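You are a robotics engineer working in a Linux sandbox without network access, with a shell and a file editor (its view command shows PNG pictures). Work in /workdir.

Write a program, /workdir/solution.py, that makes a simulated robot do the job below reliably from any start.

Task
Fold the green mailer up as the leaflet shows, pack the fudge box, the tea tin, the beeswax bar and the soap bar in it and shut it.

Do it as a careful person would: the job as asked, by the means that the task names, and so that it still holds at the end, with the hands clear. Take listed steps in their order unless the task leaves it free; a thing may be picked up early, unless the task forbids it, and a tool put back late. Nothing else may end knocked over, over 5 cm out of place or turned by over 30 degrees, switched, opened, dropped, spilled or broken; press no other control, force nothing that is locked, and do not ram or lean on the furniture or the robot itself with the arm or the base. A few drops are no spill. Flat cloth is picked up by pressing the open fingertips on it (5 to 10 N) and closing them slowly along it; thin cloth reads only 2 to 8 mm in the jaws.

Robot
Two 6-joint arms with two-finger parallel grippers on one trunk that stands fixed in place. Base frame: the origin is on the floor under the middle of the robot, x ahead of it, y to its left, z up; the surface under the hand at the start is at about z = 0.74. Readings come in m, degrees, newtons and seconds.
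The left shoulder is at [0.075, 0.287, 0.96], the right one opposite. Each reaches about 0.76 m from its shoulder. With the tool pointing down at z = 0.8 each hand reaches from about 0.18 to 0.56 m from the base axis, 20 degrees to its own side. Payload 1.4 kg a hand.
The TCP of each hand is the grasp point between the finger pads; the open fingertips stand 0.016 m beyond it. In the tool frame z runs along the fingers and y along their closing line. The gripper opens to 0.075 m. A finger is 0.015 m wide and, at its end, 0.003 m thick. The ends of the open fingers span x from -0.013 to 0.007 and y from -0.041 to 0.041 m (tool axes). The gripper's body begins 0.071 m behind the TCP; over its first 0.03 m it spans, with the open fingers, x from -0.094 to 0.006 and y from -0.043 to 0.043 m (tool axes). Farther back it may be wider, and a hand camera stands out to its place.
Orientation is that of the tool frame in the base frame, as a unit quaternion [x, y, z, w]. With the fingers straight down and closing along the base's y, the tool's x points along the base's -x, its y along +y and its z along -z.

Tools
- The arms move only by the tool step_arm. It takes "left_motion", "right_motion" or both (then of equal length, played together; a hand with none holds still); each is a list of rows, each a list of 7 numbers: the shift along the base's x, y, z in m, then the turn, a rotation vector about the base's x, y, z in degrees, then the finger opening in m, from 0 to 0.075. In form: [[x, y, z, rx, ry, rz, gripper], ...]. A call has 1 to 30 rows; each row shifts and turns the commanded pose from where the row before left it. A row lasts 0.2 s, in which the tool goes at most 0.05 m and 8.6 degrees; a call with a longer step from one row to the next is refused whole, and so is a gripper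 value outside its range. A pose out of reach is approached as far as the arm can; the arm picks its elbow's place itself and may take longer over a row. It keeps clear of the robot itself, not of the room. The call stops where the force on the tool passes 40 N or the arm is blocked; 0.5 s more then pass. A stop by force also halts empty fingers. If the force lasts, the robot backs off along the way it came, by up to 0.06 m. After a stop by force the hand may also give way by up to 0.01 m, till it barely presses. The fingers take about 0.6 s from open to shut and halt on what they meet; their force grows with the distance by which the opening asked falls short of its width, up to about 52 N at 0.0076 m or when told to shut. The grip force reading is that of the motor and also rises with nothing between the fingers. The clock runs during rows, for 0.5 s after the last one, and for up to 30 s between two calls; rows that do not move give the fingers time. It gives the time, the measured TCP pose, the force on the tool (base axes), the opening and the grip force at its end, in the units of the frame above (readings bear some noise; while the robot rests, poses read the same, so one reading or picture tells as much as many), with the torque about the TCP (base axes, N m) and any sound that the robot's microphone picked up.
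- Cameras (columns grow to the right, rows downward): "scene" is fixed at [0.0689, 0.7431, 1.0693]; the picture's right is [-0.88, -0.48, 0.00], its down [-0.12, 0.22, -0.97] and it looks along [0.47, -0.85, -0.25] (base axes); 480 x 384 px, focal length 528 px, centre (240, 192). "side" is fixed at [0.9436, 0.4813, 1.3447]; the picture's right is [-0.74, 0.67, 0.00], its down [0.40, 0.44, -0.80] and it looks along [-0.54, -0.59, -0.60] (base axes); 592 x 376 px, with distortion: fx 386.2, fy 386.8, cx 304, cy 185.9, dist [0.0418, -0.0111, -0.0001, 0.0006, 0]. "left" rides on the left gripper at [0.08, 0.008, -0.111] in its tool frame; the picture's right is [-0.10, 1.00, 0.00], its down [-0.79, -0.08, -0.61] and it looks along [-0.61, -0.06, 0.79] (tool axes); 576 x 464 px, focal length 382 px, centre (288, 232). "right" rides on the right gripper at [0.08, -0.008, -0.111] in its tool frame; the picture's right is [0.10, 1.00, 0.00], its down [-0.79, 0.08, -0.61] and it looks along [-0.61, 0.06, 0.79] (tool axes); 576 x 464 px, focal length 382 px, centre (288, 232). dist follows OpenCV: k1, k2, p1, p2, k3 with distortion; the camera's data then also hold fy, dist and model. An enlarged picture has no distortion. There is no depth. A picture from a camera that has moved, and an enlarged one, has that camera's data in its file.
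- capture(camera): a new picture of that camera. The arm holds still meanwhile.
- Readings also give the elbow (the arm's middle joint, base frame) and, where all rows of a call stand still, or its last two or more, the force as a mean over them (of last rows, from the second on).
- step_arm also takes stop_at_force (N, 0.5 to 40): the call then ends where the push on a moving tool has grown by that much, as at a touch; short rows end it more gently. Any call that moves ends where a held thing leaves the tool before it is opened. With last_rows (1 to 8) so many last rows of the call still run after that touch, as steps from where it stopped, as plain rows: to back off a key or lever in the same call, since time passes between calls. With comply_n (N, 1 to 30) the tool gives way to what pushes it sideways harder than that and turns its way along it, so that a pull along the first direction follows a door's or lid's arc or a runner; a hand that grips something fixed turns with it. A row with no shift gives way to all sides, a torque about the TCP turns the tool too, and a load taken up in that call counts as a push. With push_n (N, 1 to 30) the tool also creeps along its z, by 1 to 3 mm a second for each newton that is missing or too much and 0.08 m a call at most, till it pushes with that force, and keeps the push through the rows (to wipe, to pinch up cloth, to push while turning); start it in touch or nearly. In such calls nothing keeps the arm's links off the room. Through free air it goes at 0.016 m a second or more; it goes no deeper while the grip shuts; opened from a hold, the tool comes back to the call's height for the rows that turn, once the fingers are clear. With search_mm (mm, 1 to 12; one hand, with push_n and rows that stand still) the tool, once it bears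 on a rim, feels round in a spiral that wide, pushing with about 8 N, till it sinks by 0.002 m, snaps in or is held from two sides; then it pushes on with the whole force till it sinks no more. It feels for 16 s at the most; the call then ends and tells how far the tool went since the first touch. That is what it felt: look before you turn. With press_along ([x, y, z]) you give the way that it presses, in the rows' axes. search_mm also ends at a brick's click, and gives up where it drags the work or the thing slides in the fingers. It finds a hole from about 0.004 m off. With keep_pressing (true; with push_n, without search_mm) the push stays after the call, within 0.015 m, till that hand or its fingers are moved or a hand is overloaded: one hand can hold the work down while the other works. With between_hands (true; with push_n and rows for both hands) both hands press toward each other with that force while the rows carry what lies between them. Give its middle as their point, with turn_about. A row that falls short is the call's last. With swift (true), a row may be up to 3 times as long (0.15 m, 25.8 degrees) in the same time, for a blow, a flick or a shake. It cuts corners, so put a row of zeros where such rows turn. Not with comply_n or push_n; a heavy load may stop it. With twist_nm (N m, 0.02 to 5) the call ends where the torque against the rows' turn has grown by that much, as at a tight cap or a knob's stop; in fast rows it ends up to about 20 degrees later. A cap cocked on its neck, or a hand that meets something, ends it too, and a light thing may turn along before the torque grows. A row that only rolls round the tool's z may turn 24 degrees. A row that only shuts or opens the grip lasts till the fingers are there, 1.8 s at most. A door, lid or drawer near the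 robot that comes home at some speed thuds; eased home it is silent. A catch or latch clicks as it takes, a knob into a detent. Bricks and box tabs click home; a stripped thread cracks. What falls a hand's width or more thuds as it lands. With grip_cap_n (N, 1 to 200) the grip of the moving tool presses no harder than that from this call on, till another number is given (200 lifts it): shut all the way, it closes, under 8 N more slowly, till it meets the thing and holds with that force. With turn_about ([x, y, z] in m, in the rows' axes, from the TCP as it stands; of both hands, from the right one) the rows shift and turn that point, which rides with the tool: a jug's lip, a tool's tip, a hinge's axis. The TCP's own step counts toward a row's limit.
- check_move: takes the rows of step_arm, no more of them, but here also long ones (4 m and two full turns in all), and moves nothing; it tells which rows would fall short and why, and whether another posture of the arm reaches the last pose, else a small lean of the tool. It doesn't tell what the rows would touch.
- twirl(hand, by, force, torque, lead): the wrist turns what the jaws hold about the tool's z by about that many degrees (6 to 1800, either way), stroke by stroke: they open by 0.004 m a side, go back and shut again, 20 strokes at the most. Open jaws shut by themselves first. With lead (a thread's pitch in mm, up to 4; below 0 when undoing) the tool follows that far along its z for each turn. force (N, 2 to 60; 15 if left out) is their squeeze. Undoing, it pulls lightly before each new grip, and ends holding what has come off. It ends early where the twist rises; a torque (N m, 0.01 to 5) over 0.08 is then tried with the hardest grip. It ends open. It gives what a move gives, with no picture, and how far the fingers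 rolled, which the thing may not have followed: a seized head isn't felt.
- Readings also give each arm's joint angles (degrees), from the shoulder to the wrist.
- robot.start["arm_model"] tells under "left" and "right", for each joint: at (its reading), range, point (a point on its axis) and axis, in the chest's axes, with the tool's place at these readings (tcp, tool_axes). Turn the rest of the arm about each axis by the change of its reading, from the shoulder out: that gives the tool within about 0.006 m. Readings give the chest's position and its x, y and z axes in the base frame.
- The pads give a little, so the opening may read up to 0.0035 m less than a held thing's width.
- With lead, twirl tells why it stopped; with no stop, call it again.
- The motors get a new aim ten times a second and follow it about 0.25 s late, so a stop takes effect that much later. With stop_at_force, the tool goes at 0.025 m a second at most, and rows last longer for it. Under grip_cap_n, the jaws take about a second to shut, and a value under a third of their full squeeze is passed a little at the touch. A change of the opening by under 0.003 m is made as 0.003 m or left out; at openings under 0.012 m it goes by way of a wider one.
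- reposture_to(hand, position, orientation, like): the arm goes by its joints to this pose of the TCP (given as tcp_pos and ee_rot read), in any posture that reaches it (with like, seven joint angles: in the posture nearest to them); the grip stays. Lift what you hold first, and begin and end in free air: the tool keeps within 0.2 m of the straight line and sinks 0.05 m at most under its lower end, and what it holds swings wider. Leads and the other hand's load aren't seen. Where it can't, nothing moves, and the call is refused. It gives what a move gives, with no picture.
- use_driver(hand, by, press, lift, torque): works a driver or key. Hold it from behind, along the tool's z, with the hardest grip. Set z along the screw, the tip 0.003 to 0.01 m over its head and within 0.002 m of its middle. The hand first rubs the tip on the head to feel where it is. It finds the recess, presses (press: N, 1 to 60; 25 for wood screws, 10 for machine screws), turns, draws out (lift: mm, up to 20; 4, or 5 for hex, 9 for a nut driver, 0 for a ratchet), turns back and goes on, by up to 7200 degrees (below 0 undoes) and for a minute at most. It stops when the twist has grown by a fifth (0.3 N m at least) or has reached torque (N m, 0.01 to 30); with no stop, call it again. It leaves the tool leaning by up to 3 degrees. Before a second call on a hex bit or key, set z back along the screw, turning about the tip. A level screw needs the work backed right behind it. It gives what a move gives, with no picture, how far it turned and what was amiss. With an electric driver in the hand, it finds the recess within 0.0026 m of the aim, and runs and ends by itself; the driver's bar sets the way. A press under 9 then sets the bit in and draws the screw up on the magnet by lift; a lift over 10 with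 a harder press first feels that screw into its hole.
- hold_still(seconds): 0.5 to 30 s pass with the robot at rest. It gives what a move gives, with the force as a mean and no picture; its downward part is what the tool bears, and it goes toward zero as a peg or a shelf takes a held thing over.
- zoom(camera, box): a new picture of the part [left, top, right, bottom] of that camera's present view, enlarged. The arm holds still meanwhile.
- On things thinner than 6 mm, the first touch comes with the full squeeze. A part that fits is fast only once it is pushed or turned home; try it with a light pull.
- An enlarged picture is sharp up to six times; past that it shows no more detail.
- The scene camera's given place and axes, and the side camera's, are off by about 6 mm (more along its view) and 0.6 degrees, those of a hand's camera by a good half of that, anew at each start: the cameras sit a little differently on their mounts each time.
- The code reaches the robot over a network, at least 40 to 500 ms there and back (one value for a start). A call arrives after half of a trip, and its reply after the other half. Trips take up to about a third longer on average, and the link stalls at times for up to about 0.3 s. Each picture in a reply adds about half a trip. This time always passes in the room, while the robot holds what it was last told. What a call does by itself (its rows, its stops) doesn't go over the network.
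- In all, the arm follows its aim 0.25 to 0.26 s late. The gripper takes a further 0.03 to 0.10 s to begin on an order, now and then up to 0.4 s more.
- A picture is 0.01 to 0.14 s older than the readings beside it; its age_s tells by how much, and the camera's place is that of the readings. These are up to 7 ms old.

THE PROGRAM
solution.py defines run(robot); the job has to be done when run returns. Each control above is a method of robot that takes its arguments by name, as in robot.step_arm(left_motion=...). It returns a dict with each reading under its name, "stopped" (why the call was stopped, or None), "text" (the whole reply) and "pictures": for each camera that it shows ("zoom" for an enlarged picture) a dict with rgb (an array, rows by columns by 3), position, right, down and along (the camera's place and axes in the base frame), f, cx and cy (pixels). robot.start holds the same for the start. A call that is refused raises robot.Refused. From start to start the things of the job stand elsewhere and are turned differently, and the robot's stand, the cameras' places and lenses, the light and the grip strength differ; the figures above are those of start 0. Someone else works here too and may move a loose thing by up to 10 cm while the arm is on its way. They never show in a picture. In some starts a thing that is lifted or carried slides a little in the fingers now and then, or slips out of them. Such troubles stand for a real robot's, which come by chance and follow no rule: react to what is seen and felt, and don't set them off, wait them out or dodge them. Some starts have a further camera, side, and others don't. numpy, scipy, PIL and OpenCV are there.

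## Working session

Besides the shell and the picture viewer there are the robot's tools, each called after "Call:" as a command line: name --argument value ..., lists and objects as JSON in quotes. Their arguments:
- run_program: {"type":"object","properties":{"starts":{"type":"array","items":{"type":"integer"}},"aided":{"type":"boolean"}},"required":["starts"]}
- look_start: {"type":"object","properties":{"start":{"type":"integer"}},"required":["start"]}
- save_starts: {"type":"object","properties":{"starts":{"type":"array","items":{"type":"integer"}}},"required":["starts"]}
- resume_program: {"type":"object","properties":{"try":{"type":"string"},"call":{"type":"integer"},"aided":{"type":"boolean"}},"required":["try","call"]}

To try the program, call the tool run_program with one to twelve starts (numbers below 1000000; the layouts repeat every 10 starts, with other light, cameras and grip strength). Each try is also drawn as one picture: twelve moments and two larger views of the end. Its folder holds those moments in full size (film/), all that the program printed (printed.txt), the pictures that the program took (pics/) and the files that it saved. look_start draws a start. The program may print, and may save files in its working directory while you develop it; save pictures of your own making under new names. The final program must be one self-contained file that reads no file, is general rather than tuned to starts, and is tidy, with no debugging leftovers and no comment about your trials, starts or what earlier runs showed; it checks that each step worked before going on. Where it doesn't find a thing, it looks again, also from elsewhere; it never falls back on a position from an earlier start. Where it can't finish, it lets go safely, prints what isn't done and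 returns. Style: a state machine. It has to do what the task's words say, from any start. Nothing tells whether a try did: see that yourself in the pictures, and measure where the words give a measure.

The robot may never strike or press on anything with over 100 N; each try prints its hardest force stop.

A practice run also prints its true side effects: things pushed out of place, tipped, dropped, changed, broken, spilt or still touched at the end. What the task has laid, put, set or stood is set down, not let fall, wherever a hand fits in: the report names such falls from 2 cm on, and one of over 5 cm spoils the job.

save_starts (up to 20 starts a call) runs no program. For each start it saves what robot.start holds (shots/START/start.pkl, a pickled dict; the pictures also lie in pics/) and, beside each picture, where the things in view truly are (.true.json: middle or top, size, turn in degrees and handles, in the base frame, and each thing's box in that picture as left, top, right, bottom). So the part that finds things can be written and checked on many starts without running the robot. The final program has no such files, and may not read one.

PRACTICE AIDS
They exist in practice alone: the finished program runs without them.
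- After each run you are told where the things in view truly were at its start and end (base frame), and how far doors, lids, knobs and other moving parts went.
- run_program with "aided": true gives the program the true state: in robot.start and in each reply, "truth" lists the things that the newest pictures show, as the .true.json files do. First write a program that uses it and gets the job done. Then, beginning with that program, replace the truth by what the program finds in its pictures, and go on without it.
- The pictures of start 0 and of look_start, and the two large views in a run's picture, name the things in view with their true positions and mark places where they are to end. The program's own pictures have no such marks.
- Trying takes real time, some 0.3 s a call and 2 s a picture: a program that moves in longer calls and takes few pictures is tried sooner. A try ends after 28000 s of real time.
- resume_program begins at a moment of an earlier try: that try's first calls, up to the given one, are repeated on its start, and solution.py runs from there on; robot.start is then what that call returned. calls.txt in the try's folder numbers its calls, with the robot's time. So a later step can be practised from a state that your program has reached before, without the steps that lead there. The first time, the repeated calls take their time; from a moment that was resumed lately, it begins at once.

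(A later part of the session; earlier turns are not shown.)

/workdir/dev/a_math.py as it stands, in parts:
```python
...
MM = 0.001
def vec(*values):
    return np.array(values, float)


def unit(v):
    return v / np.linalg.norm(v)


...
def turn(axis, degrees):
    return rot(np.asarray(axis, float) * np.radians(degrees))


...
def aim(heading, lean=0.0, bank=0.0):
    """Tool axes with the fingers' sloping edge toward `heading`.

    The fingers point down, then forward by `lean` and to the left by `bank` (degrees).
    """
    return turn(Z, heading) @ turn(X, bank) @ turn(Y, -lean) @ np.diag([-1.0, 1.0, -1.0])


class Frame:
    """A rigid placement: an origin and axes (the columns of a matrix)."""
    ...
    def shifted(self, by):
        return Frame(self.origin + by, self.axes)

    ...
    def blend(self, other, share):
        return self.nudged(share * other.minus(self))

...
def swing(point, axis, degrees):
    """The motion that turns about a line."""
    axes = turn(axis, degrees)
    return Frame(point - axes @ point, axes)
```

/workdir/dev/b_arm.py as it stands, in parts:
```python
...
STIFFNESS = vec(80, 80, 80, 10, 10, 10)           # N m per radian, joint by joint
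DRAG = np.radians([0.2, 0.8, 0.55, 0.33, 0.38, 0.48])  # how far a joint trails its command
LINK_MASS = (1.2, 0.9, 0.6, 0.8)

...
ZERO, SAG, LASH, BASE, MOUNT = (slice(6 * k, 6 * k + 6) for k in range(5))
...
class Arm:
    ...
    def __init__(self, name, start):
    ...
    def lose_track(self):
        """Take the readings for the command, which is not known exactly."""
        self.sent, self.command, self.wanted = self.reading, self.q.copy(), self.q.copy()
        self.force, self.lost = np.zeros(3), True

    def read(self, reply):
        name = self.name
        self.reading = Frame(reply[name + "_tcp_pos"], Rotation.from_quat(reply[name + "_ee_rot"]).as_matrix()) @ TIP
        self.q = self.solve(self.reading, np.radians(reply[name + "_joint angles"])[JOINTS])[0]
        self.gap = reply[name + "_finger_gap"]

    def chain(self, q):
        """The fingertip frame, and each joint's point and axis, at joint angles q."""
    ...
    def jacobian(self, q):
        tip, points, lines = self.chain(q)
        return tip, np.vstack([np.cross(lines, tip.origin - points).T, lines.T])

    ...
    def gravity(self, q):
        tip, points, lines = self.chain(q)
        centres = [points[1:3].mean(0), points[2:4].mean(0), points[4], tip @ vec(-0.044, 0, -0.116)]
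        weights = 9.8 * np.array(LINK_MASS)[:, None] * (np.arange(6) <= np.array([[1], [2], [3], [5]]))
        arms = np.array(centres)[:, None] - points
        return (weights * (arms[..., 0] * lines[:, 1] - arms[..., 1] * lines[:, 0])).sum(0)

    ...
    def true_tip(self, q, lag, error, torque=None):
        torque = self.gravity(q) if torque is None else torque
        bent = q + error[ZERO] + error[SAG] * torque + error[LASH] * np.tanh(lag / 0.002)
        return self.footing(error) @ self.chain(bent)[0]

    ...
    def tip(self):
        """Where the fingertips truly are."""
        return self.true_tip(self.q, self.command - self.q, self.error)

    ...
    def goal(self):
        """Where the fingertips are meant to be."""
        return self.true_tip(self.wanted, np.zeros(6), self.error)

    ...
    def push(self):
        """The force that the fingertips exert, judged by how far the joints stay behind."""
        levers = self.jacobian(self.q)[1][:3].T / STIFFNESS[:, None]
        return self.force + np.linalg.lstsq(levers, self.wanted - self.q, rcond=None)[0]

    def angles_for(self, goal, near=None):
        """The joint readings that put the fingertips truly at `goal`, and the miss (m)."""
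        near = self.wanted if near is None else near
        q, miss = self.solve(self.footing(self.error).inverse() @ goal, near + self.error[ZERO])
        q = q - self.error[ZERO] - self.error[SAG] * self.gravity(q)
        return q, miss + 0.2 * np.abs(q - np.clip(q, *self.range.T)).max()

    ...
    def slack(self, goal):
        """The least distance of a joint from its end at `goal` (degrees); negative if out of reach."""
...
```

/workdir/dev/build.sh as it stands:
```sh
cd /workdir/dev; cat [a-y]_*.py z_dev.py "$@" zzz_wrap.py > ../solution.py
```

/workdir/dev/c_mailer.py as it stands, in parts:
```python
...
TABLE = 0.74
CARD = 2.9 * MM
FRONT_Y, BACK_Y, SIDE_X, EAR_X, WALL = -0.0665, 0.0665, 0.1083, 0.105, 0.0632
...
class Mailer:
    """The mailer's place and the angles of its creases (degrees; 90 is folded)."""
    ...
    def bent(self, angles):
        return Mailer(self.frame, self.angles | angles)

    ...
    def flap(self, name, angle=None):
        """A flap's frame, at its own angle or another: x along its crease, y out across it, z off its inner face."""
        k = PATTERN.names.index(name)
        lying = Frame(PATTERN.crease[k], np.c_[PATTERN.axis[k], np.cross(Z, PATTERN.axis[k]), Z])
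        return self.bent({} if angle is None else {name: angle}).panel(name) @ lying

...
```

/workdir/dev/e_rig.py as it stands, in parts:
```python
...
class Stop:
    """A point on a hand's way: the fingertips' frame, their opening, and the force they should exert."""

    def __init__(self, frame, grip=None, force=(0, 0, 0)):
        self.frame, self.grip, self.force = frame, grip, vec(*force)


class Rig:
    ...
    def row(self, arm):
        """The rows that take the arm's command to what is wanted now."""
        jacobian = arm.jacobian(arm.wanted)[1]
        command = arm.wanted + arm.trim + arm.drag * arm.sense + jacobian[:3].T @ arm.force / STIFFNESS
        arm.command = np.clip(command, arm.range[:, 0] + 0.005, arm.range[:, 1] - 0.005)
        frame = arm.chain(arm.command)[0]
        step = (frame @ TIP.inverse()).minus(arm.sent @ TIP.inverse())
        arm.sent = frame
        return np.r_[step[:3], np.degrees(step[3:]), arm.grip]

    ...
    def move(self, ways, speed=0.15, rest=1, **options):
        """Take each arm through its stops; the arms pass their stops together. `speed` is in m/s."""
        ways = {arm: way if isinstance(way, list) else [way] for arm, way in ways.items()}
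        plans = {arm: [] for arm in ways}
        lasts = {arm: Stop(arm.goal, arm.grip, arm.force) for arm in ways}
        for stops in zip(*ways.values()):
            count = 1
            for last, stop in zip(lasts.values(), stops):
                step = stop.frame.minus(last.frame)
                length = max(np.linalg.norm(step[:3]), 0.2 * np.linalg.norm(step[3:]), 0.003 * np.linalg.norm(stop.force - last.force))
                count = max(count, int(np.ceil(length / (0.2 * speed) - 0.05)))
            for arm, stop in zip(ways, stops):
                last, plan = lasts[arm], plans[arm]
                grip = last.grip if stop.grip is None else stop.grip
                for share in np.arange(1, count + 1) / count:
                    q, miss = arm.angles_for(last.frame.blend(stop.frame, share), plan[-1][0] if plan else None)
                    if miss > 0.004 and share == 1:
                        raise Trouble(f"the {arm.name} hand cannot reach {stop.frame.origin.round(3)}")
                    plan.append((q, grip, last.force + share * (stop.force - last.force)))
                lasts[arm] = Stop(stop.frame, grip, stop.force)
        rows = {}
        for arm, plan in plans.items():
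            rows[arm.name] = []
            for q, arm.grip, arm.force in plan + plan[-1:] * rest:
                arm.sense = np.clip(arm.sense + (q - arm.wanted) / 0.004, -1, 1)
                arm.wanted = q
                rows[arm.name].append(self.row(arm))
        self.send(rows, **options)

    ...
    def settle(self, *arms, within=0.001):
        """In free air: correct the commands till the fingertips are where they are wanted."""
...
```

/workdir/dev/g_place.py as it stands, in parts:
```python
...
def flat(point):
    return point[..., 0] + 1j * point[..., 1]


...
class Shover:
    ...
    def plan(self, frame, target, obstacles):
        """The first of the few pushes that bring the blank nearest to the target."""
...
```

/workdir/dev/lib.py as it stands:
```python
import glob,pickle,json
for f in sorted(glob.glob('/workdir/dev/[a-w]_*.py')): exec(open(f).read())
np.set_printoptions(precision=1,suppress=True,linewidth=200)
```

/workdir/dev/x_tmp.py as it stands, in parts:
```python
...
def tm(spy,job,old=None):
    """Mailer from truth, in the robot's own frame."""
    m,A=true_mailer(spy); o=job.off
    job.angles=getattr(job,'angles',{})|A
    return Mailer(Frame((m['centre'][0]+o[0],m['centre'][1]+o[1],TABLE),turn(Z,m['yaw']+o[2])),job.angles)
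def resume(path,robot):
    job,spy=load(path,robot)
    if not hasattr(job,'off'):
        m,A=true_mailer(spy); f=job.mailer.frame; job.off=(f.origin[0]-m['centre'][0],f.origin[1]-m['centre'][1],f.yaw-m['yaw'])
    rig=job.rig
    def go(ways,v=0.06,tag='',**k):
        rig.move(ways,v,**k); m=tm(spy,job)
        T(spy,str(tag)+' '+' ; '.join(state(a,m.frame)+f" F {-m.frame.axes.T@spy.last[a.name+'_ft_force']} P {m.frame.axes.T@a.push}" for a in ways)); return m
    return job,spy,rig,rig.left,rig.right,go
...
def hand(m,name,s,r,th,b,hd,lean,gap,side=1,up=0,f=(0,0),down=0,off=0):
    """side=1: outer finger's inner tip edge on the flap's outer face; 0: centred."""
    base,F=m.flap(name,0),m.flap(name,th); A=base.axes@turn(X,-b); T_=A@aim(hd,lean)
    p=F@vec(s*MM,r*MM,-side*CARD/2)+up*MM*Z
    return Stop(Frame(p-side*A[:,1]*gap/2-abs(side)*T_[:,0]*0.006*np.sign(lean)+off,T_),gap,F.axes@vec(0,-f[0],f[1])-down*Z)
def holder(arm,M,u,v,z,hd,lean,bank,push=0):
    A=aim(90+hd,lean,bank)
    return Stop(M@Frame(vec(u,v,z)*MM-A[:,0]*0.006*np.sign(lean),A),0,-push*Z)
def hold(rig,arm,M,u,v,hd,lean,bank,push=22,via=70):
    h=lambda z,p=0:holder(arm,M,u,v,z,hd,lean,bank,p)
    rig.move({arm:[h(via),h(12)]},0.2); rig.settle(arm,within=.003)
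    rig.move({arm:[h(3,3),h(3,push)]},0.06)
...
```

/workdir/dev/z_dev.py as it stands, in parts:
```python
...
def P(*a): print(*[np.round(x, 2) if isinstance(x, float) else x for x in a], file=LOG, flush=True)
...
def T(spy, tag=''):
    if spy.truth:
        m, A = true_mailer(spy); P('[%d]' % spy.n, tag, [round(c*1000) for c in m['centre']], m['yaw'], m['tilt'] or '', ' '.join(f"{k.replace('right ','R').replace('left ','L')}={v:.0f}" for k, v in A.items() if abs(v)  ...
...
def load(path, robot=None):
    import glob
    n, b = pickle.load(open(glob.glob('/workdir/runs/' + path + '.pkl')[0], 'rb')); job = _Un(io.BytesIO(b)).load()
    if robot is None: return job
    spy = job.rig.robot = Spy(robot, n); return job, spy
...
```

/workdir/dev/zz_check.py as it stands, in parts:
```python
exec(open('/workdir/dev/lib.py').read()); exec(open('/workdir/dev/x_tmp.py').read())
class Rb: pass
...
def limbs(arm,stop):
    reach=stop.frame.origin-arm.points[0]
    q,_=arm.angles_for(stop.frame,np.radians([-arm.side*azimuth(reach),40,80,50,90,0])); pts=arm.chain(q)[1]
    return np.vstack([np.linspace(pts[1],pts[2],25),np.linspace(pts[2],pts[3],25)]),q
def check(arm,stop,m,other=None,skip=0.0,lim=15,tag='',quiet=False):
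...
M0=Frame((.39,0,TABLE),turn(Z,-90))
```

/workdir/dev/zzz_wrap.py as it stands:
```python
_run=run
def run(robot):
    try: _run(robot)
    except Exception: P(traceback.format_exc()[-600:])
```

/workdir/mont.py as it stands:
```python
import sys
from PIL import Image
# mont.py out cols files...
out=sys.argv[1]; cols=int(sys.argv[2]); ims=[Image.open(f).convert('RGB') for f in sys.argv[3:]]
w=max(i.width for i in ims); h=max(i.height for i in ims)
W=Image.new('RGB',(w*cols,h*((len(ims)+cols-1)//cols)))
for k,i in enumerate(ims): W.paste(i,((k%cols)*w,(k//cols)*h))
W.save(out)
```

```bash
cd /workdir; ./log; rm /tmp/m.png; python3 mont.py /tmp/m.png 4 runs/028*/z_*.png
```

```text
/workdir/runs/028_start0
off [-4.8  1.1  3.8]
[118]  r at [123.2 204.9  15.8] miss [-3.5 -0.7  1.3] r0 g50.6 F [-8.9 -5.3 -2.6] P [-9.9  0.5 -4. ] [383, -28, 742] -91.0  
[120]  r at [122.9 204.5  16.3] miss [-3.7 -1.  -3.8] r0 g50.8 F [-8.7 -2.7  2.9] P [-9.3 -0.6  2. ] [383, -28, 742] -91.0  
[122]  r at [121.3 204.5  25.2] miss [-4.5 -1.  -0.4] r1 g50.8 F [-11.    4.7   1.4] P [-10.1  -0.    1.6] [383, -28, 742] -91.0  Rwing=11
[124]  r at [120.9 204.9  27.4] miss [-3.7 -0.7 -3.6] r1 g50.8 F [-8.9 -2.7  2. ] P [-9.6 -0.6  1.5] [383, -28, 742] -91.0  Rwing=13
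[126]  r at [119.8 204.5  30.6] miss [-2.8 -1.  -5.7] r1 g50.8 F [-10.1  -0.2   2.7] P [-9.4 -0.7  0.9] [383, -28, 742] -91.0  Rwing=17
[128]  r at [119.1 204.3  32.6] miss [-1.1 -1.2 -8.7] r1 g50.8 F [-8.8  0.   1. ] P [-9.3 -0.8  0.4] [383, -28, 742] -91.0  Rwing=19
[130]  r at [125.9 204.5  43.6] miss [-3.  -1.  -2.6] r0 g50.0 F [-0.   2.3  1.8] P [ 0.5 -0.3  0.6] [383, -28, 742] -91.0  Rwing=4
off [ 1.2 -0.5  3.5]
[143]  r at [  30.1 -103.2   12.2] miss [1.5 2.7 0.1] r1 g50.8 F [ 3.5  9.2 -2.1] P [-0.6 13.9 -4. ] [384, -28, 741] -91.0  
[145]  r at [  28.9 -103.2   20.4] miss [4.  9.4 1.8] r2 g50.8 F [-1.1  9.8  3.6] P [-0.8 11.5  1. ] [390, -28, 741] -89.0  front=6
[147]  r at [  9.9 -52.1  55. ] miss [-15.   59.6  29.9] r14 g50.0 F [ 3.2 -1.5  2.5] P [-1.2  0.9 -1.4] [390, -28, 741] -89.0  
[149]  r at [  8.4 -47.7  63.7] miss [-16.5  62.5  32.1] r15 g50.0 F [-0.4  2.   1.4] P [-0.8 -0.2 -2.8] [390, -28, 741] -89.0  
[151]  r at [ 12.  -47.8  65.4] miss [-13.   60.1  27.6] r15 g50.0 F [0.5 1.  2.1] P [-1.  -1.3 -2.4] [390, -28, 741] -89.0  
[153]  r at [ 13.9 -48.1  67. ] miss [-11.2  57.   23.2] r13 g50.0 F [-0.5  2.2 -0.2] P [-1.  -1.5 -2.2] [390, -28, 741] -89.0  
[155]  r at [  23.7 -110.4   49.6] miss [-1.1  3.4  0.9] r0 g50.0 F [ 3.  -1.6  0.7] P [ 0.  -0.2 -0.4] [390, -28, 741] -89.0  
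```

View /tmp/m.png

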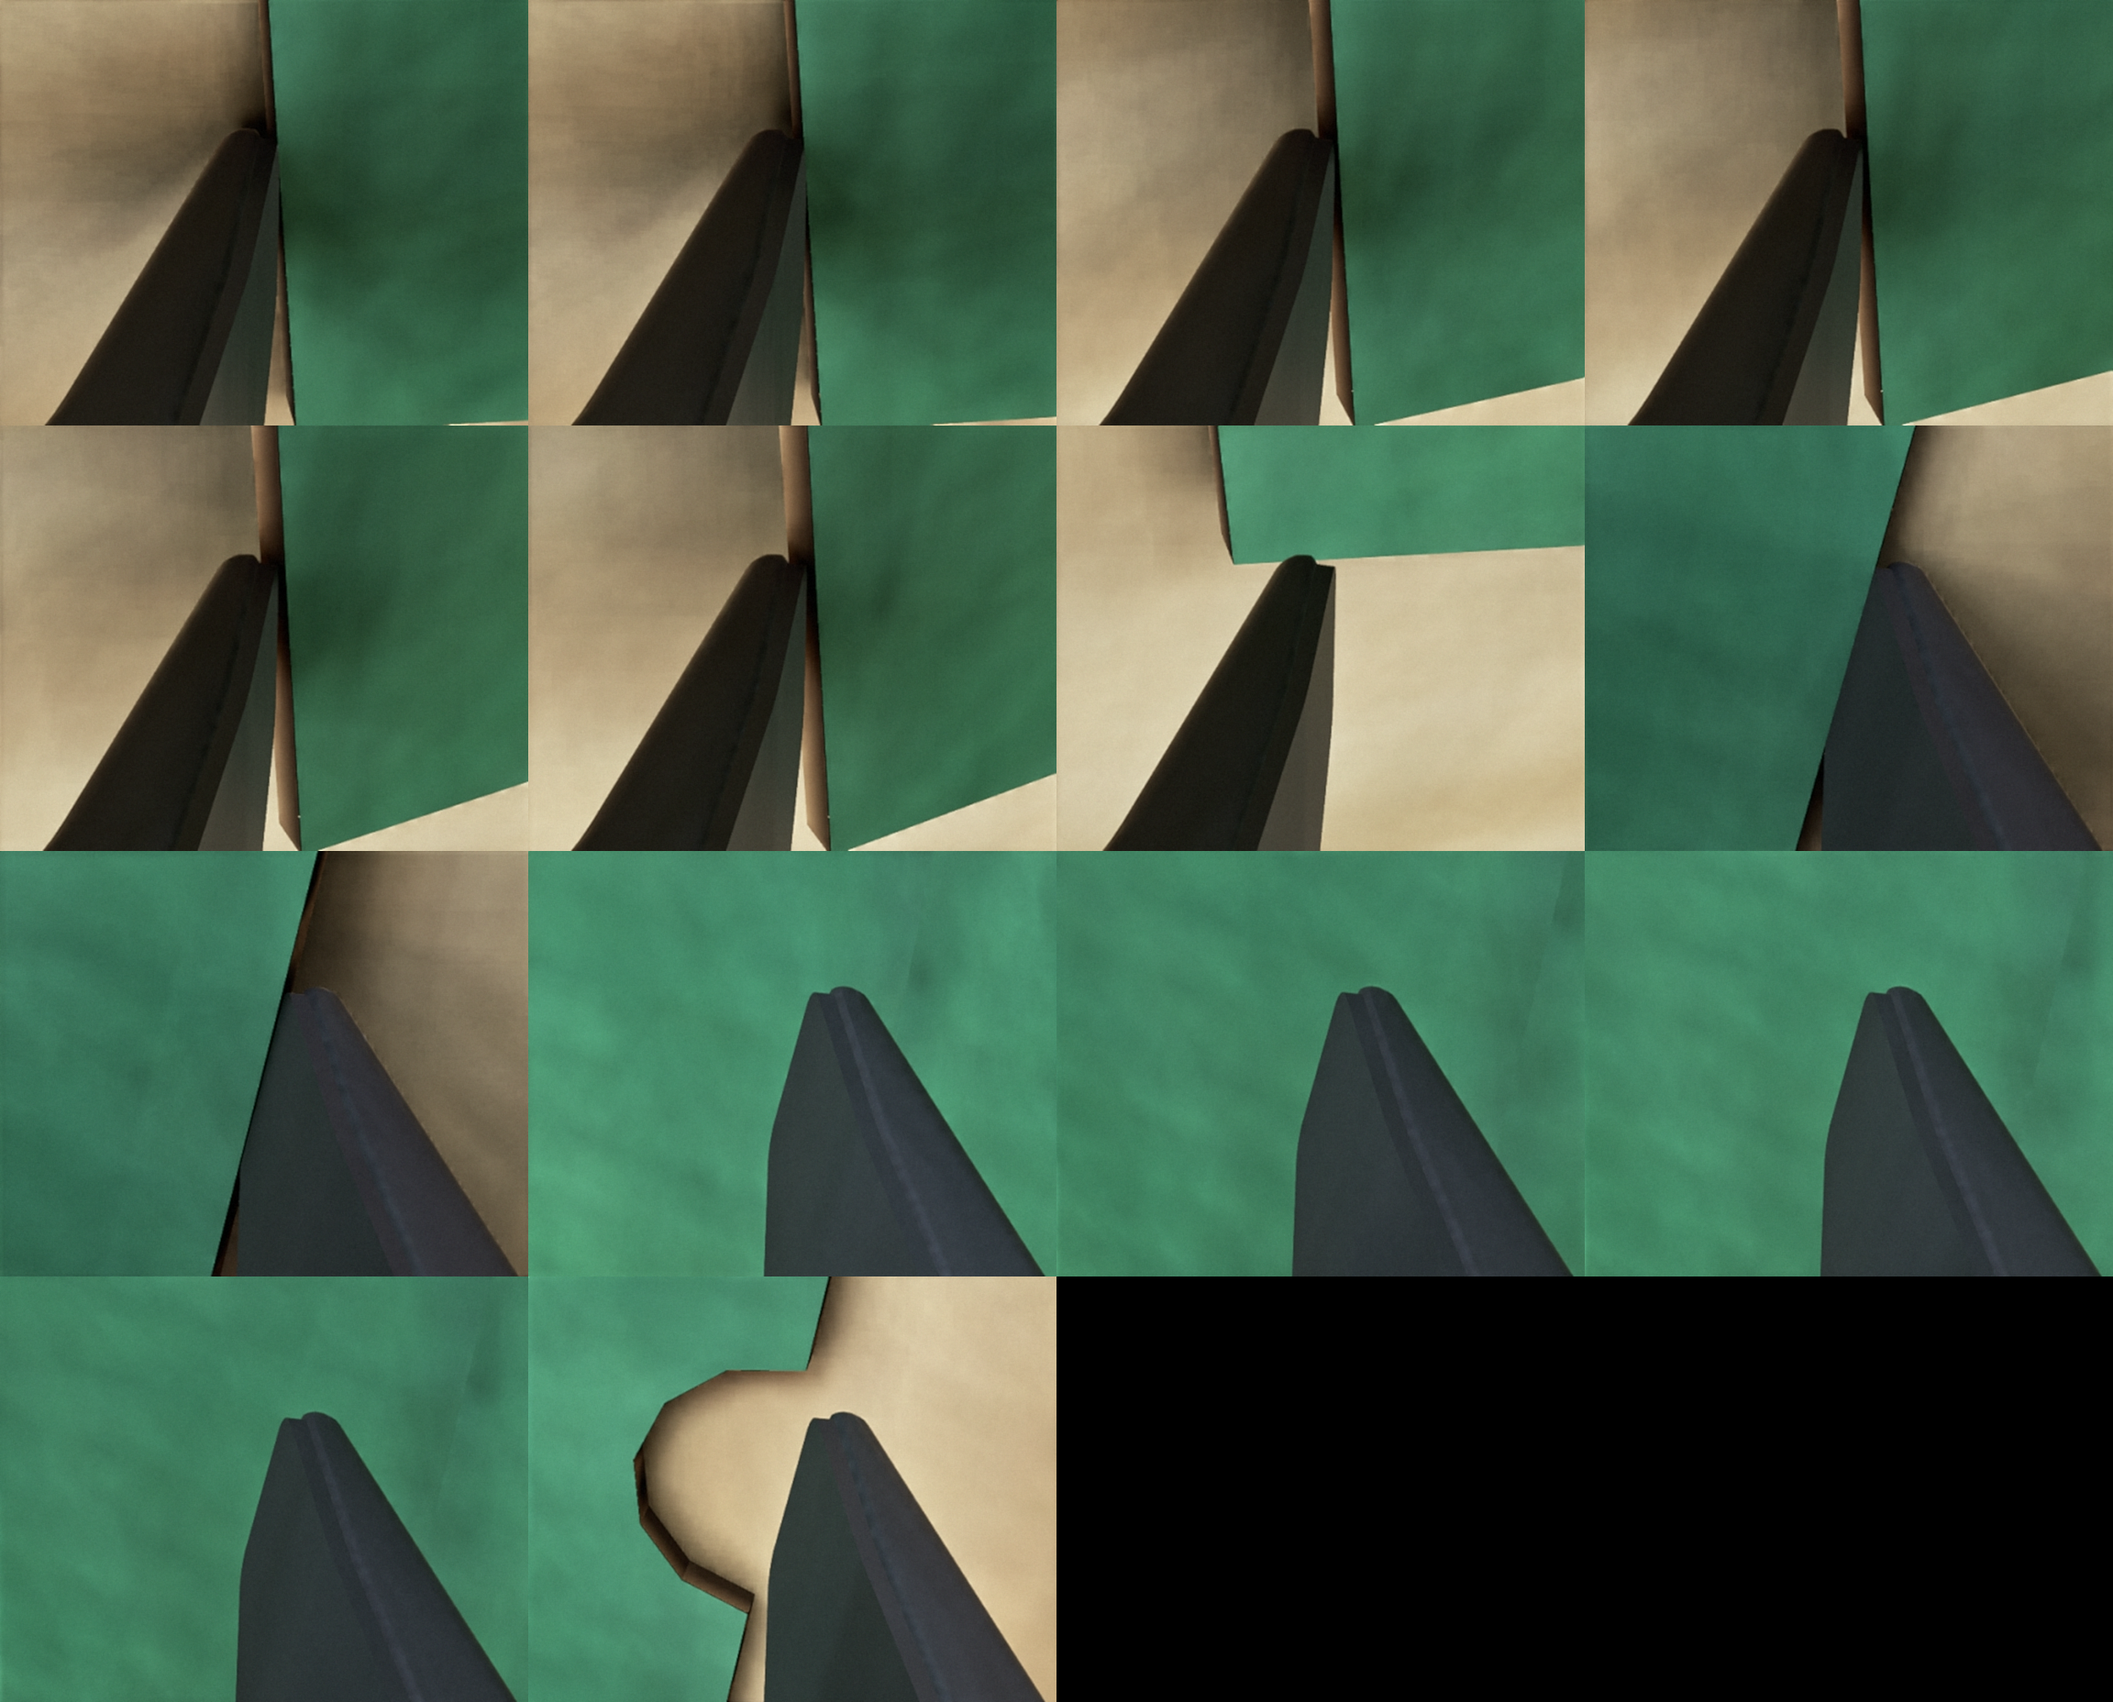

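```bash
cd /workdir/dev; cat > e6.py <<'EOF'
def run(robot):
    job,spy,rig,L,R,go=resume('020*/cal',robot); m=tm(spy,job); M=m.frame
    h=lambda z,p=0,lat=0:Stop(holder(L,M,-25,15,z,-90,35,-5).frame,0,-p*Z-lat*X)
    hold(rig,L,M,-25,15,-90,35,-5,28)
    first=True
    for hd,lean,b,gap,Fr in ((0,0,0,.05,10),(0,0,8,.05,10),(0,20,0,.05,10),(0,20,8,.05,10),(0,0,-8,.05,10),(0,0,8,0,10),(0,20,8,0,10),(0,20,20,0,10),(0,20,-8,0,10),(0,0,14,.05,10)):
        off=np.zeros(3); m=tm(spy,job).bent({'front':0})
        lf=lambda th,dr=0,**k:hand(m,'front',-30,63+dr+(3.5 if gap==0 else 0),th,b,hd,lean,gap,off=off,**k)
        rig.move({R:([lf(0,7,up=70)] if first else [])+[lf(0,7,up=20),lf(0,7,up=8)]},0.15,rest=3); first=False; rig.settle(R,within=.002)
        rig.move({R:[lf(0,7,down=3)]},0.03); off=(R.tip.origin-R.goal.origin)*Z
        rig.move({R:[lf(0,-4,down=4),lf(0,-4,f=(3,0),down=5)]},0.04); off=off+R.tip.origin-lf(0).frame.origin; P(hd,lean,b,gap,Fr,'off',off*1000)
        rig.move({R:[lf(0,f=(Fr,0),down=5)],L:h(3,28,5)},0.04)
        for th in (5,9,13):
            a=go({R:[lf(th,f=(Fr,th/14*4.5))]},.04).angles['front']
            if a<1.5: break
        if a>1.5: rig.move({R:[lf(0,f=(Fr,0),down=1),lf(0,7)],L:[h(3,28,5),h(3,28)]},0.06)
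        else: rig.move({R:Stop(R.tip.shifted(.005*Z)),L:h(3,28)})
EOF
sh build.sh e6.py
```

```text
(no output)
```

Call:
resume_program --try "020_start0" --call 107 --aided true

```text
start 0: the program ran to its end; ended at 227 s after 5 calls; force stops 0; side effects: gift mailer is still touched; gift mailer front is still touched; picture: runs/029_start0/film.png
truly, at the start (base frame, m): green mailer middle [0.453, 0.0, 0.741], turned -147.0 degrees; fudge box middle [0.4, 0.282, 0.749], turned -10.0 degrees; green mailer inside top [0.455, -0.003, 0.743], turned -147.0 degrees; tea tin middle [0.587, 0.245, 0.749], turned 179.0 degrees; beeswax bar middle [0.386, -0.454, 0.748], turned -100.0 degrees; soap bar middle [0.293, -0.324, 0.749], turned 179.0 degrees; green mailer right back ear middle [0.393, -0.154, 0.741], turned to 0.0 degrees (shut 90.0, open 0.0); green mailer right lid wing middle [0.459, -0.23, 0.741], turned to 0.0 degrees (shut 90.0, open 0.0); green mailer right inner wall middle [0.278, -0.114, 0.741], turned to 0.0 degrees (shut 90.0, open 0.0); green mailer right wall top middle [0.306, -0.095, 0.741], turned to 0.0 degrees (shut 90.0, open 0.0); green mailer right front ear middle [0.287, 0.007, 0.741], turned to -0.0 degrees (shut 90.0, open 0.0); green mailer right outer wall middle [0.335, -0.076, 0.741], turned to 0.0 degrees (shut 90.0, open 0.0); green mailer front wall middle [0.399, 0.082, 0.741], turned to 0.0 degrees (shut 90.0, open 0.0); green mailer back wall middle [0.506, -0.082, 0.741], turned to -0.0 degrees (shut 90.0, open 0.0); green mailer lid middle [0.559, -0.162, 0.741], turned to 0.0 degrees (shut 90.0, open 0.0); green mailer tuck flap middle [0.61, -0.24, 0.741], turned to -0.0 degrees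 (shut 90.0, open 0.0)
truly, at the end (base frame, m): green mailer middle [0.383, -0.028, 0.741], turned -91.0 degrees; fudge box middle [0.4, 0.282, 0.749], turned -10.0 degrees; green mailer inside top [0.387, -0.028, 0.743], turned -91.0 degrees; tea tin middle [0.587, 0.245, 0.749], turned 179.0 degrees; soap bar middle [0.289, -0.339, 0.749], turned 159.0 degrees; green mailer front wall middle [0.285, -0.026, 0.741], turned to -0.0 degrees (shut 90.0, open 0.0); green mailer back wall middle [0.481, -0.03, 0.742], turned to 0.0 degrees (shut 90.0, open 0.0); green mailer right front ear middle [0.284, -0.161, 0.742], turned to 0.0 degrees (shut 90.0, open 0.0); green mailer left outer wall middle [0.385, 0.112, 0.741], turned to 0.0 degrees (shut 90.0, open 0.0); green mailer left back ear middle [0.482, 0.105, 0.742], turned to 0.0 degrees (shut 90.0, open 0.0); green mailer left wall top middle [0.386, 0.147, 0.741], turned to -0.0 degrees (shut 90.0, open 0.0); green mailer left front ear middle [0.289, 0.108, 0.742], turned to 0.1 degrees (shut 90.0, open 0.0); green mailer right outer wall middle [0.381, -0.168, 0.741], turned to 0.0 degrees (shut 90.0, open 0.0); green mailer left inner wall middle [0.387, 0.181, 0.742], turned to 0.0 degrees (shut 90.0, open 0.0); green mailer right wall top middle [0.38, -0.203, 0.741], turned to 0.0 degrees (shut 90.0, open 0.0); green mailer lid middle [0.577, -0.031, 0.742], turned to -0.0 degrees (shut 90.0, open 0.0)
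truly, parts that move: green mailer right back ear turns from 90 (shut) to 0 (open) degrees: 0 at the start, 0 to 1.4 on the way, 1.4 at the end; green mailer right lid wing turns from 90 (shut) to 0 (open) degrees: 0 at the start, 0 to 0 on the way, 0 at the end; green mailer right inner wall turns from 90 (shut) to 0 (open) degrees: 0 at the start, 0 to 0 on the way, 0 at the end; green mailer right wall top turns from 90 (shut) to 0 (open) degrees: 0 at the start, 0 to 0 on the way, 0 at the end; green mailer right front ear turns from 90 (shut) to 0 (open) degrees: -0 at the start, -0 to -0 on the way, 0 at the end; green mailer right outer wall turns from 90 (shut) to 0 (open) degrees: 0 at the start, 0 to 0 on the way, 0 at the end; green mailer front wall turns from 90 (shut) to 0 (open) degrees: 0 at the start, 0 to 0 on the way, -0 at the end; green mailer back wall turns from 90 (shut) to 0 (open) degrees: -0 at the start, -0 to -0 on the way, 0 at the end
```

```bash
cd /workdir; ./log
```

```text
/workdir/runs/029_start0
   [112] right hand out of reach, approached as far as the arm can: row 2 (row 2: the arm would meet the other arm; short by 0.004 m and 0.0 degrees)
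solution.py", line 1008, in run
    try: _run(robot)
         ~~~~^^^^^^^
  File "solution.py", line 999, in run
    rig.move({R:[lf(0,-4,down=4),lf(0,-4,f=(3,0),down=5)]},0.04); off=off+R.tip.origin-lf(0).frame.origin; P(hd,lean,b,gap,Fr,'off',off*1000)
    ~~~~~~~~^^^^^^^^^^^^^^^^^^^^^^^^^^^^^^^^^^^^^^^^^^^^^^^^^^^^
  File "solution.py", line 625, in move
    self.send(rows, **options)
    ~~~~~~~~~^^^^^^^^^^^^^^^^^
  File "solution.py", line 596, in send
    raise Trouble(f"the arm stopped short: {reply['stopped'] or 'out of reach'}")
<run_path>.Trouble: the arm stopped short: out of reach
```

```bash
cd /workdir/dev; cat >> zz_check.py <<'EOF'
def cmd(arm,stop):
    q=limbs(arm,stop)[1]; return Stop(arm.chain(q+arm.jacobian(q)[1][:3].T@stop.force/STIFFNESS)[0],stop.grip)
EOF
cat > /tmp/c1.py <<'EOF'
exec(open('/workdir/dev/zz_check.py').read())
M=Frame((.383,-.028,TABLE),turn(Z,-91)); m=Mailer(M)
for u,v,hd,lean,bank in ((-25,15,-90,35,-5),(-20,30,-90,35,-5),(0,10,-90,30,0),(-10,15,-90,30,-20),(-20,20,-90,35,-25),(-30,20,-90,35,-25)):
  H=holder(L,M,u,v,3,hd,lean,bank,28); H.force=H.force-5*X; print(u,v,hd,lean,bank,L.slack(H.frame),L.slack(cmd(L,H).frame))
  for b,lean,F in ((0,0,3),(20,0,14),(0,0,10),(0,20,10),(8,20,10)):
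    st=hand(m,'front',-30,63,0,b,0,lean,.05,f=(F,0),down=5); print('   ',b,lean,F,round(check(R,cmd(R,st),m,cmd(L,H),quiet=True)[3]),end='')
  print()
EOF
python3 /tmp/c1.py
```

```text
-25 15 -90 35 -5 46.35691920341758 52.46653735385525
    0 0 3 1    20 0 14 8    0 0 10 0    0 20 10 22    8 20 10 28
-20 30 -90 35 -5 40.944738117999734 47.155743489963825
    0 0 3 1    20 0 14 14    0 0 10 0    0 20 10 23    8 20 10 29
0 10 -90 30 0 44.87819550536996 51.21573763789396
    0 0 3 1    20 0 14 1    0 0 10 -3    0 20 10 1    8 20 10 4
-10 15 -90 30 -20 16.063193709255962 21.31686521320455
    0 0 3 15    20 0 14 6    0 0 10 0    0 20 10 3    8 20 10 7
-20 20 -90 35 -25 13.222973146958902 18.241310028822433
    0 0 3 36    20 0 14 30    0 0 10 5    0 20 10 18    8 20 10 26
-30 20 -90 35 -25 15.109139746155165 20.05735721579771
    0 0 3 38    20 0 14 36    0 0 10 9    0 20 10 26    8 20 10 33
```

```bash
cd /workdir/dev; sed -i "s/-25,15,z,-90,35,-5/-30,20,z,-90,35,-28/; s/-25,15,-90,35,-5,28/-30,20,-90,35,-28,28/; s/'front',-30,/'front',-45,/" e6.py; sh build.sh e6.py
```

```text
(no output)
```

Call:
resume_program --try "020_start0" --call 107 --aided true

```text
start 0: the program ran to its end; ended at 317 s after 60 calls; force stops 0; side effects: gift mailer is still touched; picture: runs/030_start0/film.png
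truly, at the start (base frame, m): green mailer middle [0.453, 0.0, 0.741], turned -147.0 degrees; fudge box middle [0.4, 0.282, 0.749], turned -10.0 degrees; green mailer inside top [0.455, -0.003, 0.743], turned -147.0 degrees; tea tin middle [0.587, 0.245, 0.749], turned 179.0 degrees; beeswax bar middle [0.386, -0.454, 0.748], turned -100.0 degrees; soap bar middle [0.293, -0.324, 0.749], turned 179.0 degrees; green mailer right back ear middle [0.393, -0.154, 0.741], turned to 0.0 degrees (shut 90.0, open 0.0); green mailer right lid wing middle [0.459, -0.23, 0.741], turned to 0.0 degrees (shut 90.0, open 0.0); green mailer right inner wall middle [0.278, -0.114, 0.741], turned to 0.0 degrees (shut 90.0, open 0.0); green mailer right wall top middle [0.306, -0.095, 0.741], turned to 0.0 degrees (shut 90.0, open 0.0); green mailer right front ear middle [0.287, 0.007, 0.741], turned to -0.0 degrees (shut 90.0, open 0.0); green mailer right outer wall middle [0.335, -0.076, 0.741], turned to 0.0 degrees (shut 90.0, open 0.0); green mailer front wall middle [0.399, 0.082, 0.741], turned to 0.0 degrees (shut 90.0, open 0.0); green mailer back wall middle [0.506, -0.082, 0.741], turned to -0.0 degrees (shut 90.0, open 0.0); green mailer lid middle [0.559, -0.162, 0.741], turned to 0.0 degrees (shut 90.0, open 0.0); green mailer tuck flap middle [0.61, -0.24, 0.741], turned to -0.0 degrees (shut 90.0, open 0.0)
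truly, at the end (base frame, m): green mailer middle [0.383, -0.028, 0.741], turned -91.0 degrees; fudge box middle [0.4, 0.282, 0.749], turned -10.0 degrees; green mailer inside top [0.387, -0.028, 0.743], turned -91.0 degrees; tea tin middle [0.587, 0.245, 0.749], turned 179.0 degrees; beeswax bar middle [0.386, -0.454, 0.748], turned -100.0 degrees; soap bar middle [0.289, -0.339, 0.749], turned 159.0 degrees; green mailer front wall middle [0.286, -0.026, 0.742], turned to 0.3 degrees (shut 90.0, open 0.0); green mailer back wall middle [0.482, -0.029, 0.742], turned to 0.0 degrees (shut 90.0, open 0.0); green mailer right front ear middle [0.285, -0.161, 0.742], turned to 0.0 degrees (shut 90.0, open 0.0); green mailer left outer wall middle [0.385, 0.112, 0.742], turned to 0.0 degrees (shut 90.0, open 0.0); green mailer left back ear middle [0.482, 0.105, 0.742], turned to 0.0 degrees (shut 90.0, open 0.0); green mailer left wall top middle [0.386, 0.147, 0.742], turned to -0.0 degrees (shut 90.0, open 0.0); green mailer left front ear middle [0.289, 0.108, 0.742], turned to 0.1 degrees (shut 90.0, open 0.0); green mailer lid middle [0.578, -0.031, 0.742], turned to -0.0 degrees (shut 90.0, open 0.0); green mailer right outer wall middle [0.381, -0.168, 0.742], turned to 0.0 degrees (shut 90.0, open 0.0); green mailer left inner wall middle [0.386, 0.181, 0.742], turned to 0.0 degrees (shut 90.0, open 0.0)
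truly, parts that move: green mailer right back ear turns from 90 (shut) to 0 (open) degrees: 0 at the start, 0 to 1.4 on the way, 1.3 at the end; green mailer right lid wing turns from 90 (shut) to 0 (open) degrees: 0 at the start, 0 to 0 on the way, 0 at the end; green mailer right inner wall turns from 90 (shut) to 0 (open) degrees: 0 at the start, 0 to 0 on the way, 0 at the end; green mailer right wall top turns from 90 (shut) to 0 (open) degrees: 0 at the start, 0 to 0 on the way, -0 at the end; green mailer right front ear turns from 90 (shut) to 0 (open) degrees: -0 at the start, -0 to -0 on the way, 0 at the end; green mailer right outer wall turns from 90 (shut) to 0 (open) degrees: 0 at the start, 0 to 0 on the way, 0 at the end; green mailer front wall turns from 90 (shut) to 0 (open) degrees: 0 at the start, 0 to 11.7 on the way, 0.3 at the end; green mailer back wall turns from 90 (shut) to 0 (open) degrees: -0 at the start, -0 to -0 on the way, 0 at the end
```

```bash
cd /workdir; ./log
```

```text
/workdir/runs/030_start0
0 0 0 0.05 10 off [5.7 1.7 5.4]
[114]  r at [ 22.3 -36.5  27.1] miss [-21.   62.3  16.2] r14 g50.0 F [0.8 0.2 1.4] P [-0.5  0.4 -1. ] [383, -28, 741] -91.0  
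0 0 8 0.05 10 off [-7.3 -3.1  1.7]
[120]  r at [  48.4 -102.5   11.7] miss [0.1 9.5 1.1] r2 g50.6 F [0.6 5.6 3.3] P [-0.6  8.   1.2] [383, -28, 741] -91.0  front=4
[121]  r at [  48.6 -101.8   16.5] miss [0.3 9.7 1.4] r2 g50.6 F [-0.8  6.6  4.7] P [-0.7  8.3  1.5] [383, -28, 741] -91.0  front=8
[122]  r at [  48.7 -100.9   20.7] miss [0.4 9.9 1.4] r2 g50.6 F [-1.8  7.7  5.7] P [-0.8  8.7  2. ] [383, -28, 741] -91.0  front=12
0 20 0 0.05 10 off [12.4  0.2  6.6]
[129]  r at [ 17.2 -17.7  43. ] miss [-21.9  74.4  28.9] r16 g50.0 F [-0.   0.4  2.4] P [-0.4  0.5 -1.4] [383, -28, 741] -91.0  
0 20 8 0.05 10 off [-7.3 -4.2  1.6]
[136]  r at [  44.1 -102.5   13.9] miss [0.4 9.8 1.3] r2 g50.6 F [-1.4  7.   4.8] P [0.  7.9 2. ] [383, -28, 741] -91.0  front=4
[137]  r at [ 22.4 -51.9  47.6] miss [-21.4  59.9  30.6] r14 g50.0 F [0.2 1.3 2.4] P [-1.1  2.1 -2.8] [383, -28, 741] -91.0  
0 0 -8 0.05 10 off [12.   4.8 12.1]
[147]  r at [ 20.3 -28.5  19.6] miss [-19.8  64.3   5.5] r14 g50.0 F [-0.6  1.   0.8] P [-0.1  0.2  2. ] [383, -28, 741] -91.0  
0 0 8 0 10 off [-3.   3.1  2.5]
[157]  r at [  42.1 -129.     8.4] miss [0.  7.  0.1] r1 g0.0 F [-0.2  5.6  3.1] P [-0.2  8.4  1.8] [383, -28, 741] -91.0  front=5
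[158]  r at [ 27.  -90.3  28.3] miss [-15.1  45.3  15.4] r11 g0.0 F [-0.5  1.3  2. ] P [-0.1  1.2 -0.3] [383, -28, 741] -91.0  
0 20 8 0 10 off [-7.4 -2.3  2.7]
[165]  r at [ 26.5 -89.5  33.1] miss [-15.5  51.1  22.7] r12 g0.0 F [-1.3  2.2  3.1] P [-1.4  2.2 -2.4] [383, -28, 741] -91.0  
   [167] right hand out of reach, approached as far as the arm can: row 3 (row 3: the arm would meet the robot's body; short by 0.017 m and 2.0 degrees)
08, in run
    try: _run(robot)
         ~~~~^^^^^^^
  File "solution.py", line 997, in run
    rig.move({R:([lf(0,7,up=70)] if first else [])+[lf(0,7,up=20),lf(0,7,up=8)]},0.15,rest=3); first=False; rig.settle(R,within=.002)
    ~~~~~~~~^^^^^^^^^^^^^^^^^^^^^^^^^^^^^^^^^^^^^^^^^^^^^^^^^^^^^^^^^^^^^^^^^^^^^^^^^^^^^^^^^
  File "solution.py", line 625, in move
    self.send(rows, **options)
    ~~~~~~~~~^^^^^^^^^^^^^^^^^
  File "solution.py", line 596, in send
    raise Trouble(f"the arm stopped short: {reply['stopped'] or 'out of reach'}")
<run_path>.Trouble: the arm stopped short: out of reach
```

```bash
cd /workdir/dev; python3 - <<'EOF'
s=open('e_rig.py').read()
s=s.replace('''    def __init__(self, frame, grip=None, force=(0, 0, 0)):
        self.frame, self.grip, self.force = frame, grip, vec(*force)''','''    def __init__(self, frame, grip=None, force=(0, 0, 0), torque=(0, 0, 0)):
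        self.frame, self.grip, self.load = frame, grip, np.r_[force, torque].astype(float)''')
s=s.replace("jacobian[:3].T @ arm.force / STIFFNESS","jacobian.T @ arm.load / STIFFNESS")
s=s.replace("Stop(arm.goal, arm.grip, arm.force)","Stop(arm.goal, arm.grip, *arm.load.reshape(2, 3))")
s=s.replace("np.linalg.norm(stop.force - last.force)","np.linalg.norm(stop.load - last.load)")
s=s.replace('''                    q, miss = arm.angles_for(last.frame.blend(stop.frame, share), plan[-1][0] if plan else None)
''','''                    load = last.load + share * (stop.load - last.load)
                    q, miss = arm.angles_for(last.frame.blend(stop.frame, share), plan[-1][0] if plan else None, load)
''')
s=s.replace("plan.append((q, grip, last.force + share * (stop.force - last.force)))","plan.append((q, grip, load))")
s=s.replace("lasts[arm] = Stop(stop.frame, grip, stop.force)","lasts[arm] = Stop(stop.frame, grip, *stop.load.reshape(2, 3))")
s=s.replace("for q, arm.grip, arm.force in plan","for q, arm.grip, arm.load in plan")
open('e_rig.py','w').write(s)
s=open('b_arm.py').read()
s=s.replace("self.force, self.lost = np.zeros(3), True","self.load, self.lost = np.zeros(6), True")
s=s.replace("return self.true_tip(self.q, self.command - self.q, self.error)","return self.true_tip(self.q - self.flex(self.q, self.load), self.command - self.q, self.error)")
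s=s.replace("return self.true_tip(self.wanted, np.zeros(6), self.error)","return self.true_tip(self.wanted - self.flex(self.wanted, self.load), np.zeros(6), self.error)")
s=s.replace("return self.force + np.linalg","return self.load[:3] + np.linalg")
s=s.replace('''    def angles_for(self, goal, near=None):''','''    def flex(self, q, load):
        """How far the links bend back behind the joints' readings under a load."""
        return FLEX * (load @ self.jacobian(q)[1]) if load.any() else 0

    def angles_for(self, goal, near=None, load=np.zeros(6)):''')
s=s.replace("q = q - self.error[ZERO] - self.error[SAG] * self.gravity(q)","q = q - self.error[ZERO] - self.error[SAG] * self.gravity(q) + self.flex(q, load)")
s=s.replace("LINK_MASS = ","FLEX = np.radians([0.04, 0.04, 0.08, 0.3, 0.3, 0.3])    # radians per N m, unseen by the readings\nLINK_MASS = ")
open('b_arm.py','w').write(s)
s=open('x_tmp.py').read()
s=s.replace("    rig=job.rig\n","    rig=job.rig\n    for a in rig.arms.values():\n        if not hasattr(a,'load'): a.load=np.zeros(6)\n").replace("stop.force","stop.load[:3]")
open('x_tmp.py','w').write(s)
s=open('zz_check.py').read()
s=s.replace("[1][:3].T@stop.force","[1].T@stop.load")
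open('zz_check.py','w').write(s)
EOF
cat >> x_tmp.py <<'EOF'
def tilted(m,a,front=0):
    """The floor raised about the back crease, with the back wall flat."""
    return Mailer(m.frame@swing(vec(0,BACK_Y,CARD/2),X,-a),m.angles|{'back':a,'front':front})
def vlift(m,a,u,lean,b,yaw,gap,dr=0,up=0,f=(0,0),down=0,off=0):
    mm=tilted(m,a,min(a,15)*0.4); F=mm.flap('front'); p=F@vec(-u*MM,(63+dr)*MM,-CARD/2)+up*MM*Z
    rad=unit(p-m.frame@vec(u*MM,BACK_Y,0)); tan=np.cross(F.axes[:,0],rad)
    A=m.flap('front',0).axes@turn(Z,yaw)@turn(X,-b); T_=A@aim(0,lean)
    return Stop(Frame(p-A[:,1]*gap/2-T_[:,0]*0.006*np.sign(lean)+off,T_),gap,-f[0]*rad+f[1]*tan-down*Z)
EOF
cat > /tmp/c1.py <<'EOF'
exec(open('/workdir/dev/zz_check.py').read())
o=load('020*/cal') if 0 else None
for M in (Frame((.383,-.028,TABLE),turn(Z,-91)),M0):
  m=Mailer(M)
  H=holder(L,M,0,95,3,-90,28,12,25); check(L,H,tilted(m,38,6),skip=.02,tag='hold')
  for a in (0,20,38):
    st=vlift(m,a,30,0,10,0,.05,f=(8,2)); check(R,st,tilted(m,a,min(a,15)*.4),H,skip=.01,tag=a); print('    cmd',check(R,cmd(R,st),m,cmd(L,H),quiet=True)[:4])
  for th in (55,70,90,118):
    mm=m.bent({'front':th,'back':85 if th>100 else 0}); st=hand(mm,'front',-35,24,th,90-th,0,20,.05 if th==55 else .003,side=0); check(R,st,mm,H if th<60 else None,skip=.06,tag=f'front {th}')
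  H=holder(L,M,-15,5,3,-90,10,33,30); check(L,H,m.bent({'front':36,'back':118}),skip=.02,tag='hold2')
  for bk,w,lean,v,r in ((5,45,20,180,16),(30,40,10,178,16),(50,30,0,178,16),(70,25,-10,175,14),(90,22,-15,175,14),(105,22,-15,175,14),(118,22,-12,178,14),(118,15,-12,178,14),(118,15,-5,190,14),(85,0,-15,175,14),(85,-12,-15,175,14)):
    mm=m.bent({'back':bk,'right wing':w,'front':36}); st=hand(mm,'right wing',-v,r,w,90-w,180,lean,.006,side=0)
    check(R,st,mm,H,skip=.06,tag=f'{bk} {w}')
EOF
python3 /tmp/c1.py; python3 - <<'EOF'
exec(open('/workdir/dev/lib.py').read()); exec(open('/workdir/dev/x_tmp.py').read()); exec(open('/workdir/dev/z_dev.py').read())
np.set_printoptions(precision=2)
j=load('020*/cal')
for a in j.rig.arms.values(): print(np.degrees(a.error[ZERO]),np.degrees(a.error[SAG]),np.degrees(a.error[LASH]))
EOF
```

```text
hold       slack    33 body  238 table   49 other   99  []
[ 0.22  0.26  0.39 -1.29  1.77 -2.28] [0.   0.02 0.12 0.68 0.3  0.  ] [-0.2  -0.03  0.02 -0.02 -0.1   0.03]
[-0.13 -0.52  0.2   0.56 -0.96 -2.95] [0.   0.04 0.11 0.74 0.05 0.  ] [-0.12 -0.14  0.01 -0.08 -0.05 -0.07]Traceback (most recent call last):
  File "/tmp/c1.py", line 7, in <module>
    st=vlift(m,a,30,0,10,0,.05,f=(8,2)); check(R,st,tilted(m,a,min(a,15)*.4),H,skip=.01,tag=a); print('    cmd',check(R,cmd(R,st),m,cmd(L,H),quiet=True)[:4])
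                                         ~~~~~^^^^^^^^^^^^^^^^^^^^^^^^^^^^^^^^^^^^^^^^^^^^^^^^
  File "<string>", line 33, in check
ValueError: Unknown format code 's' for object of type 'int'
```

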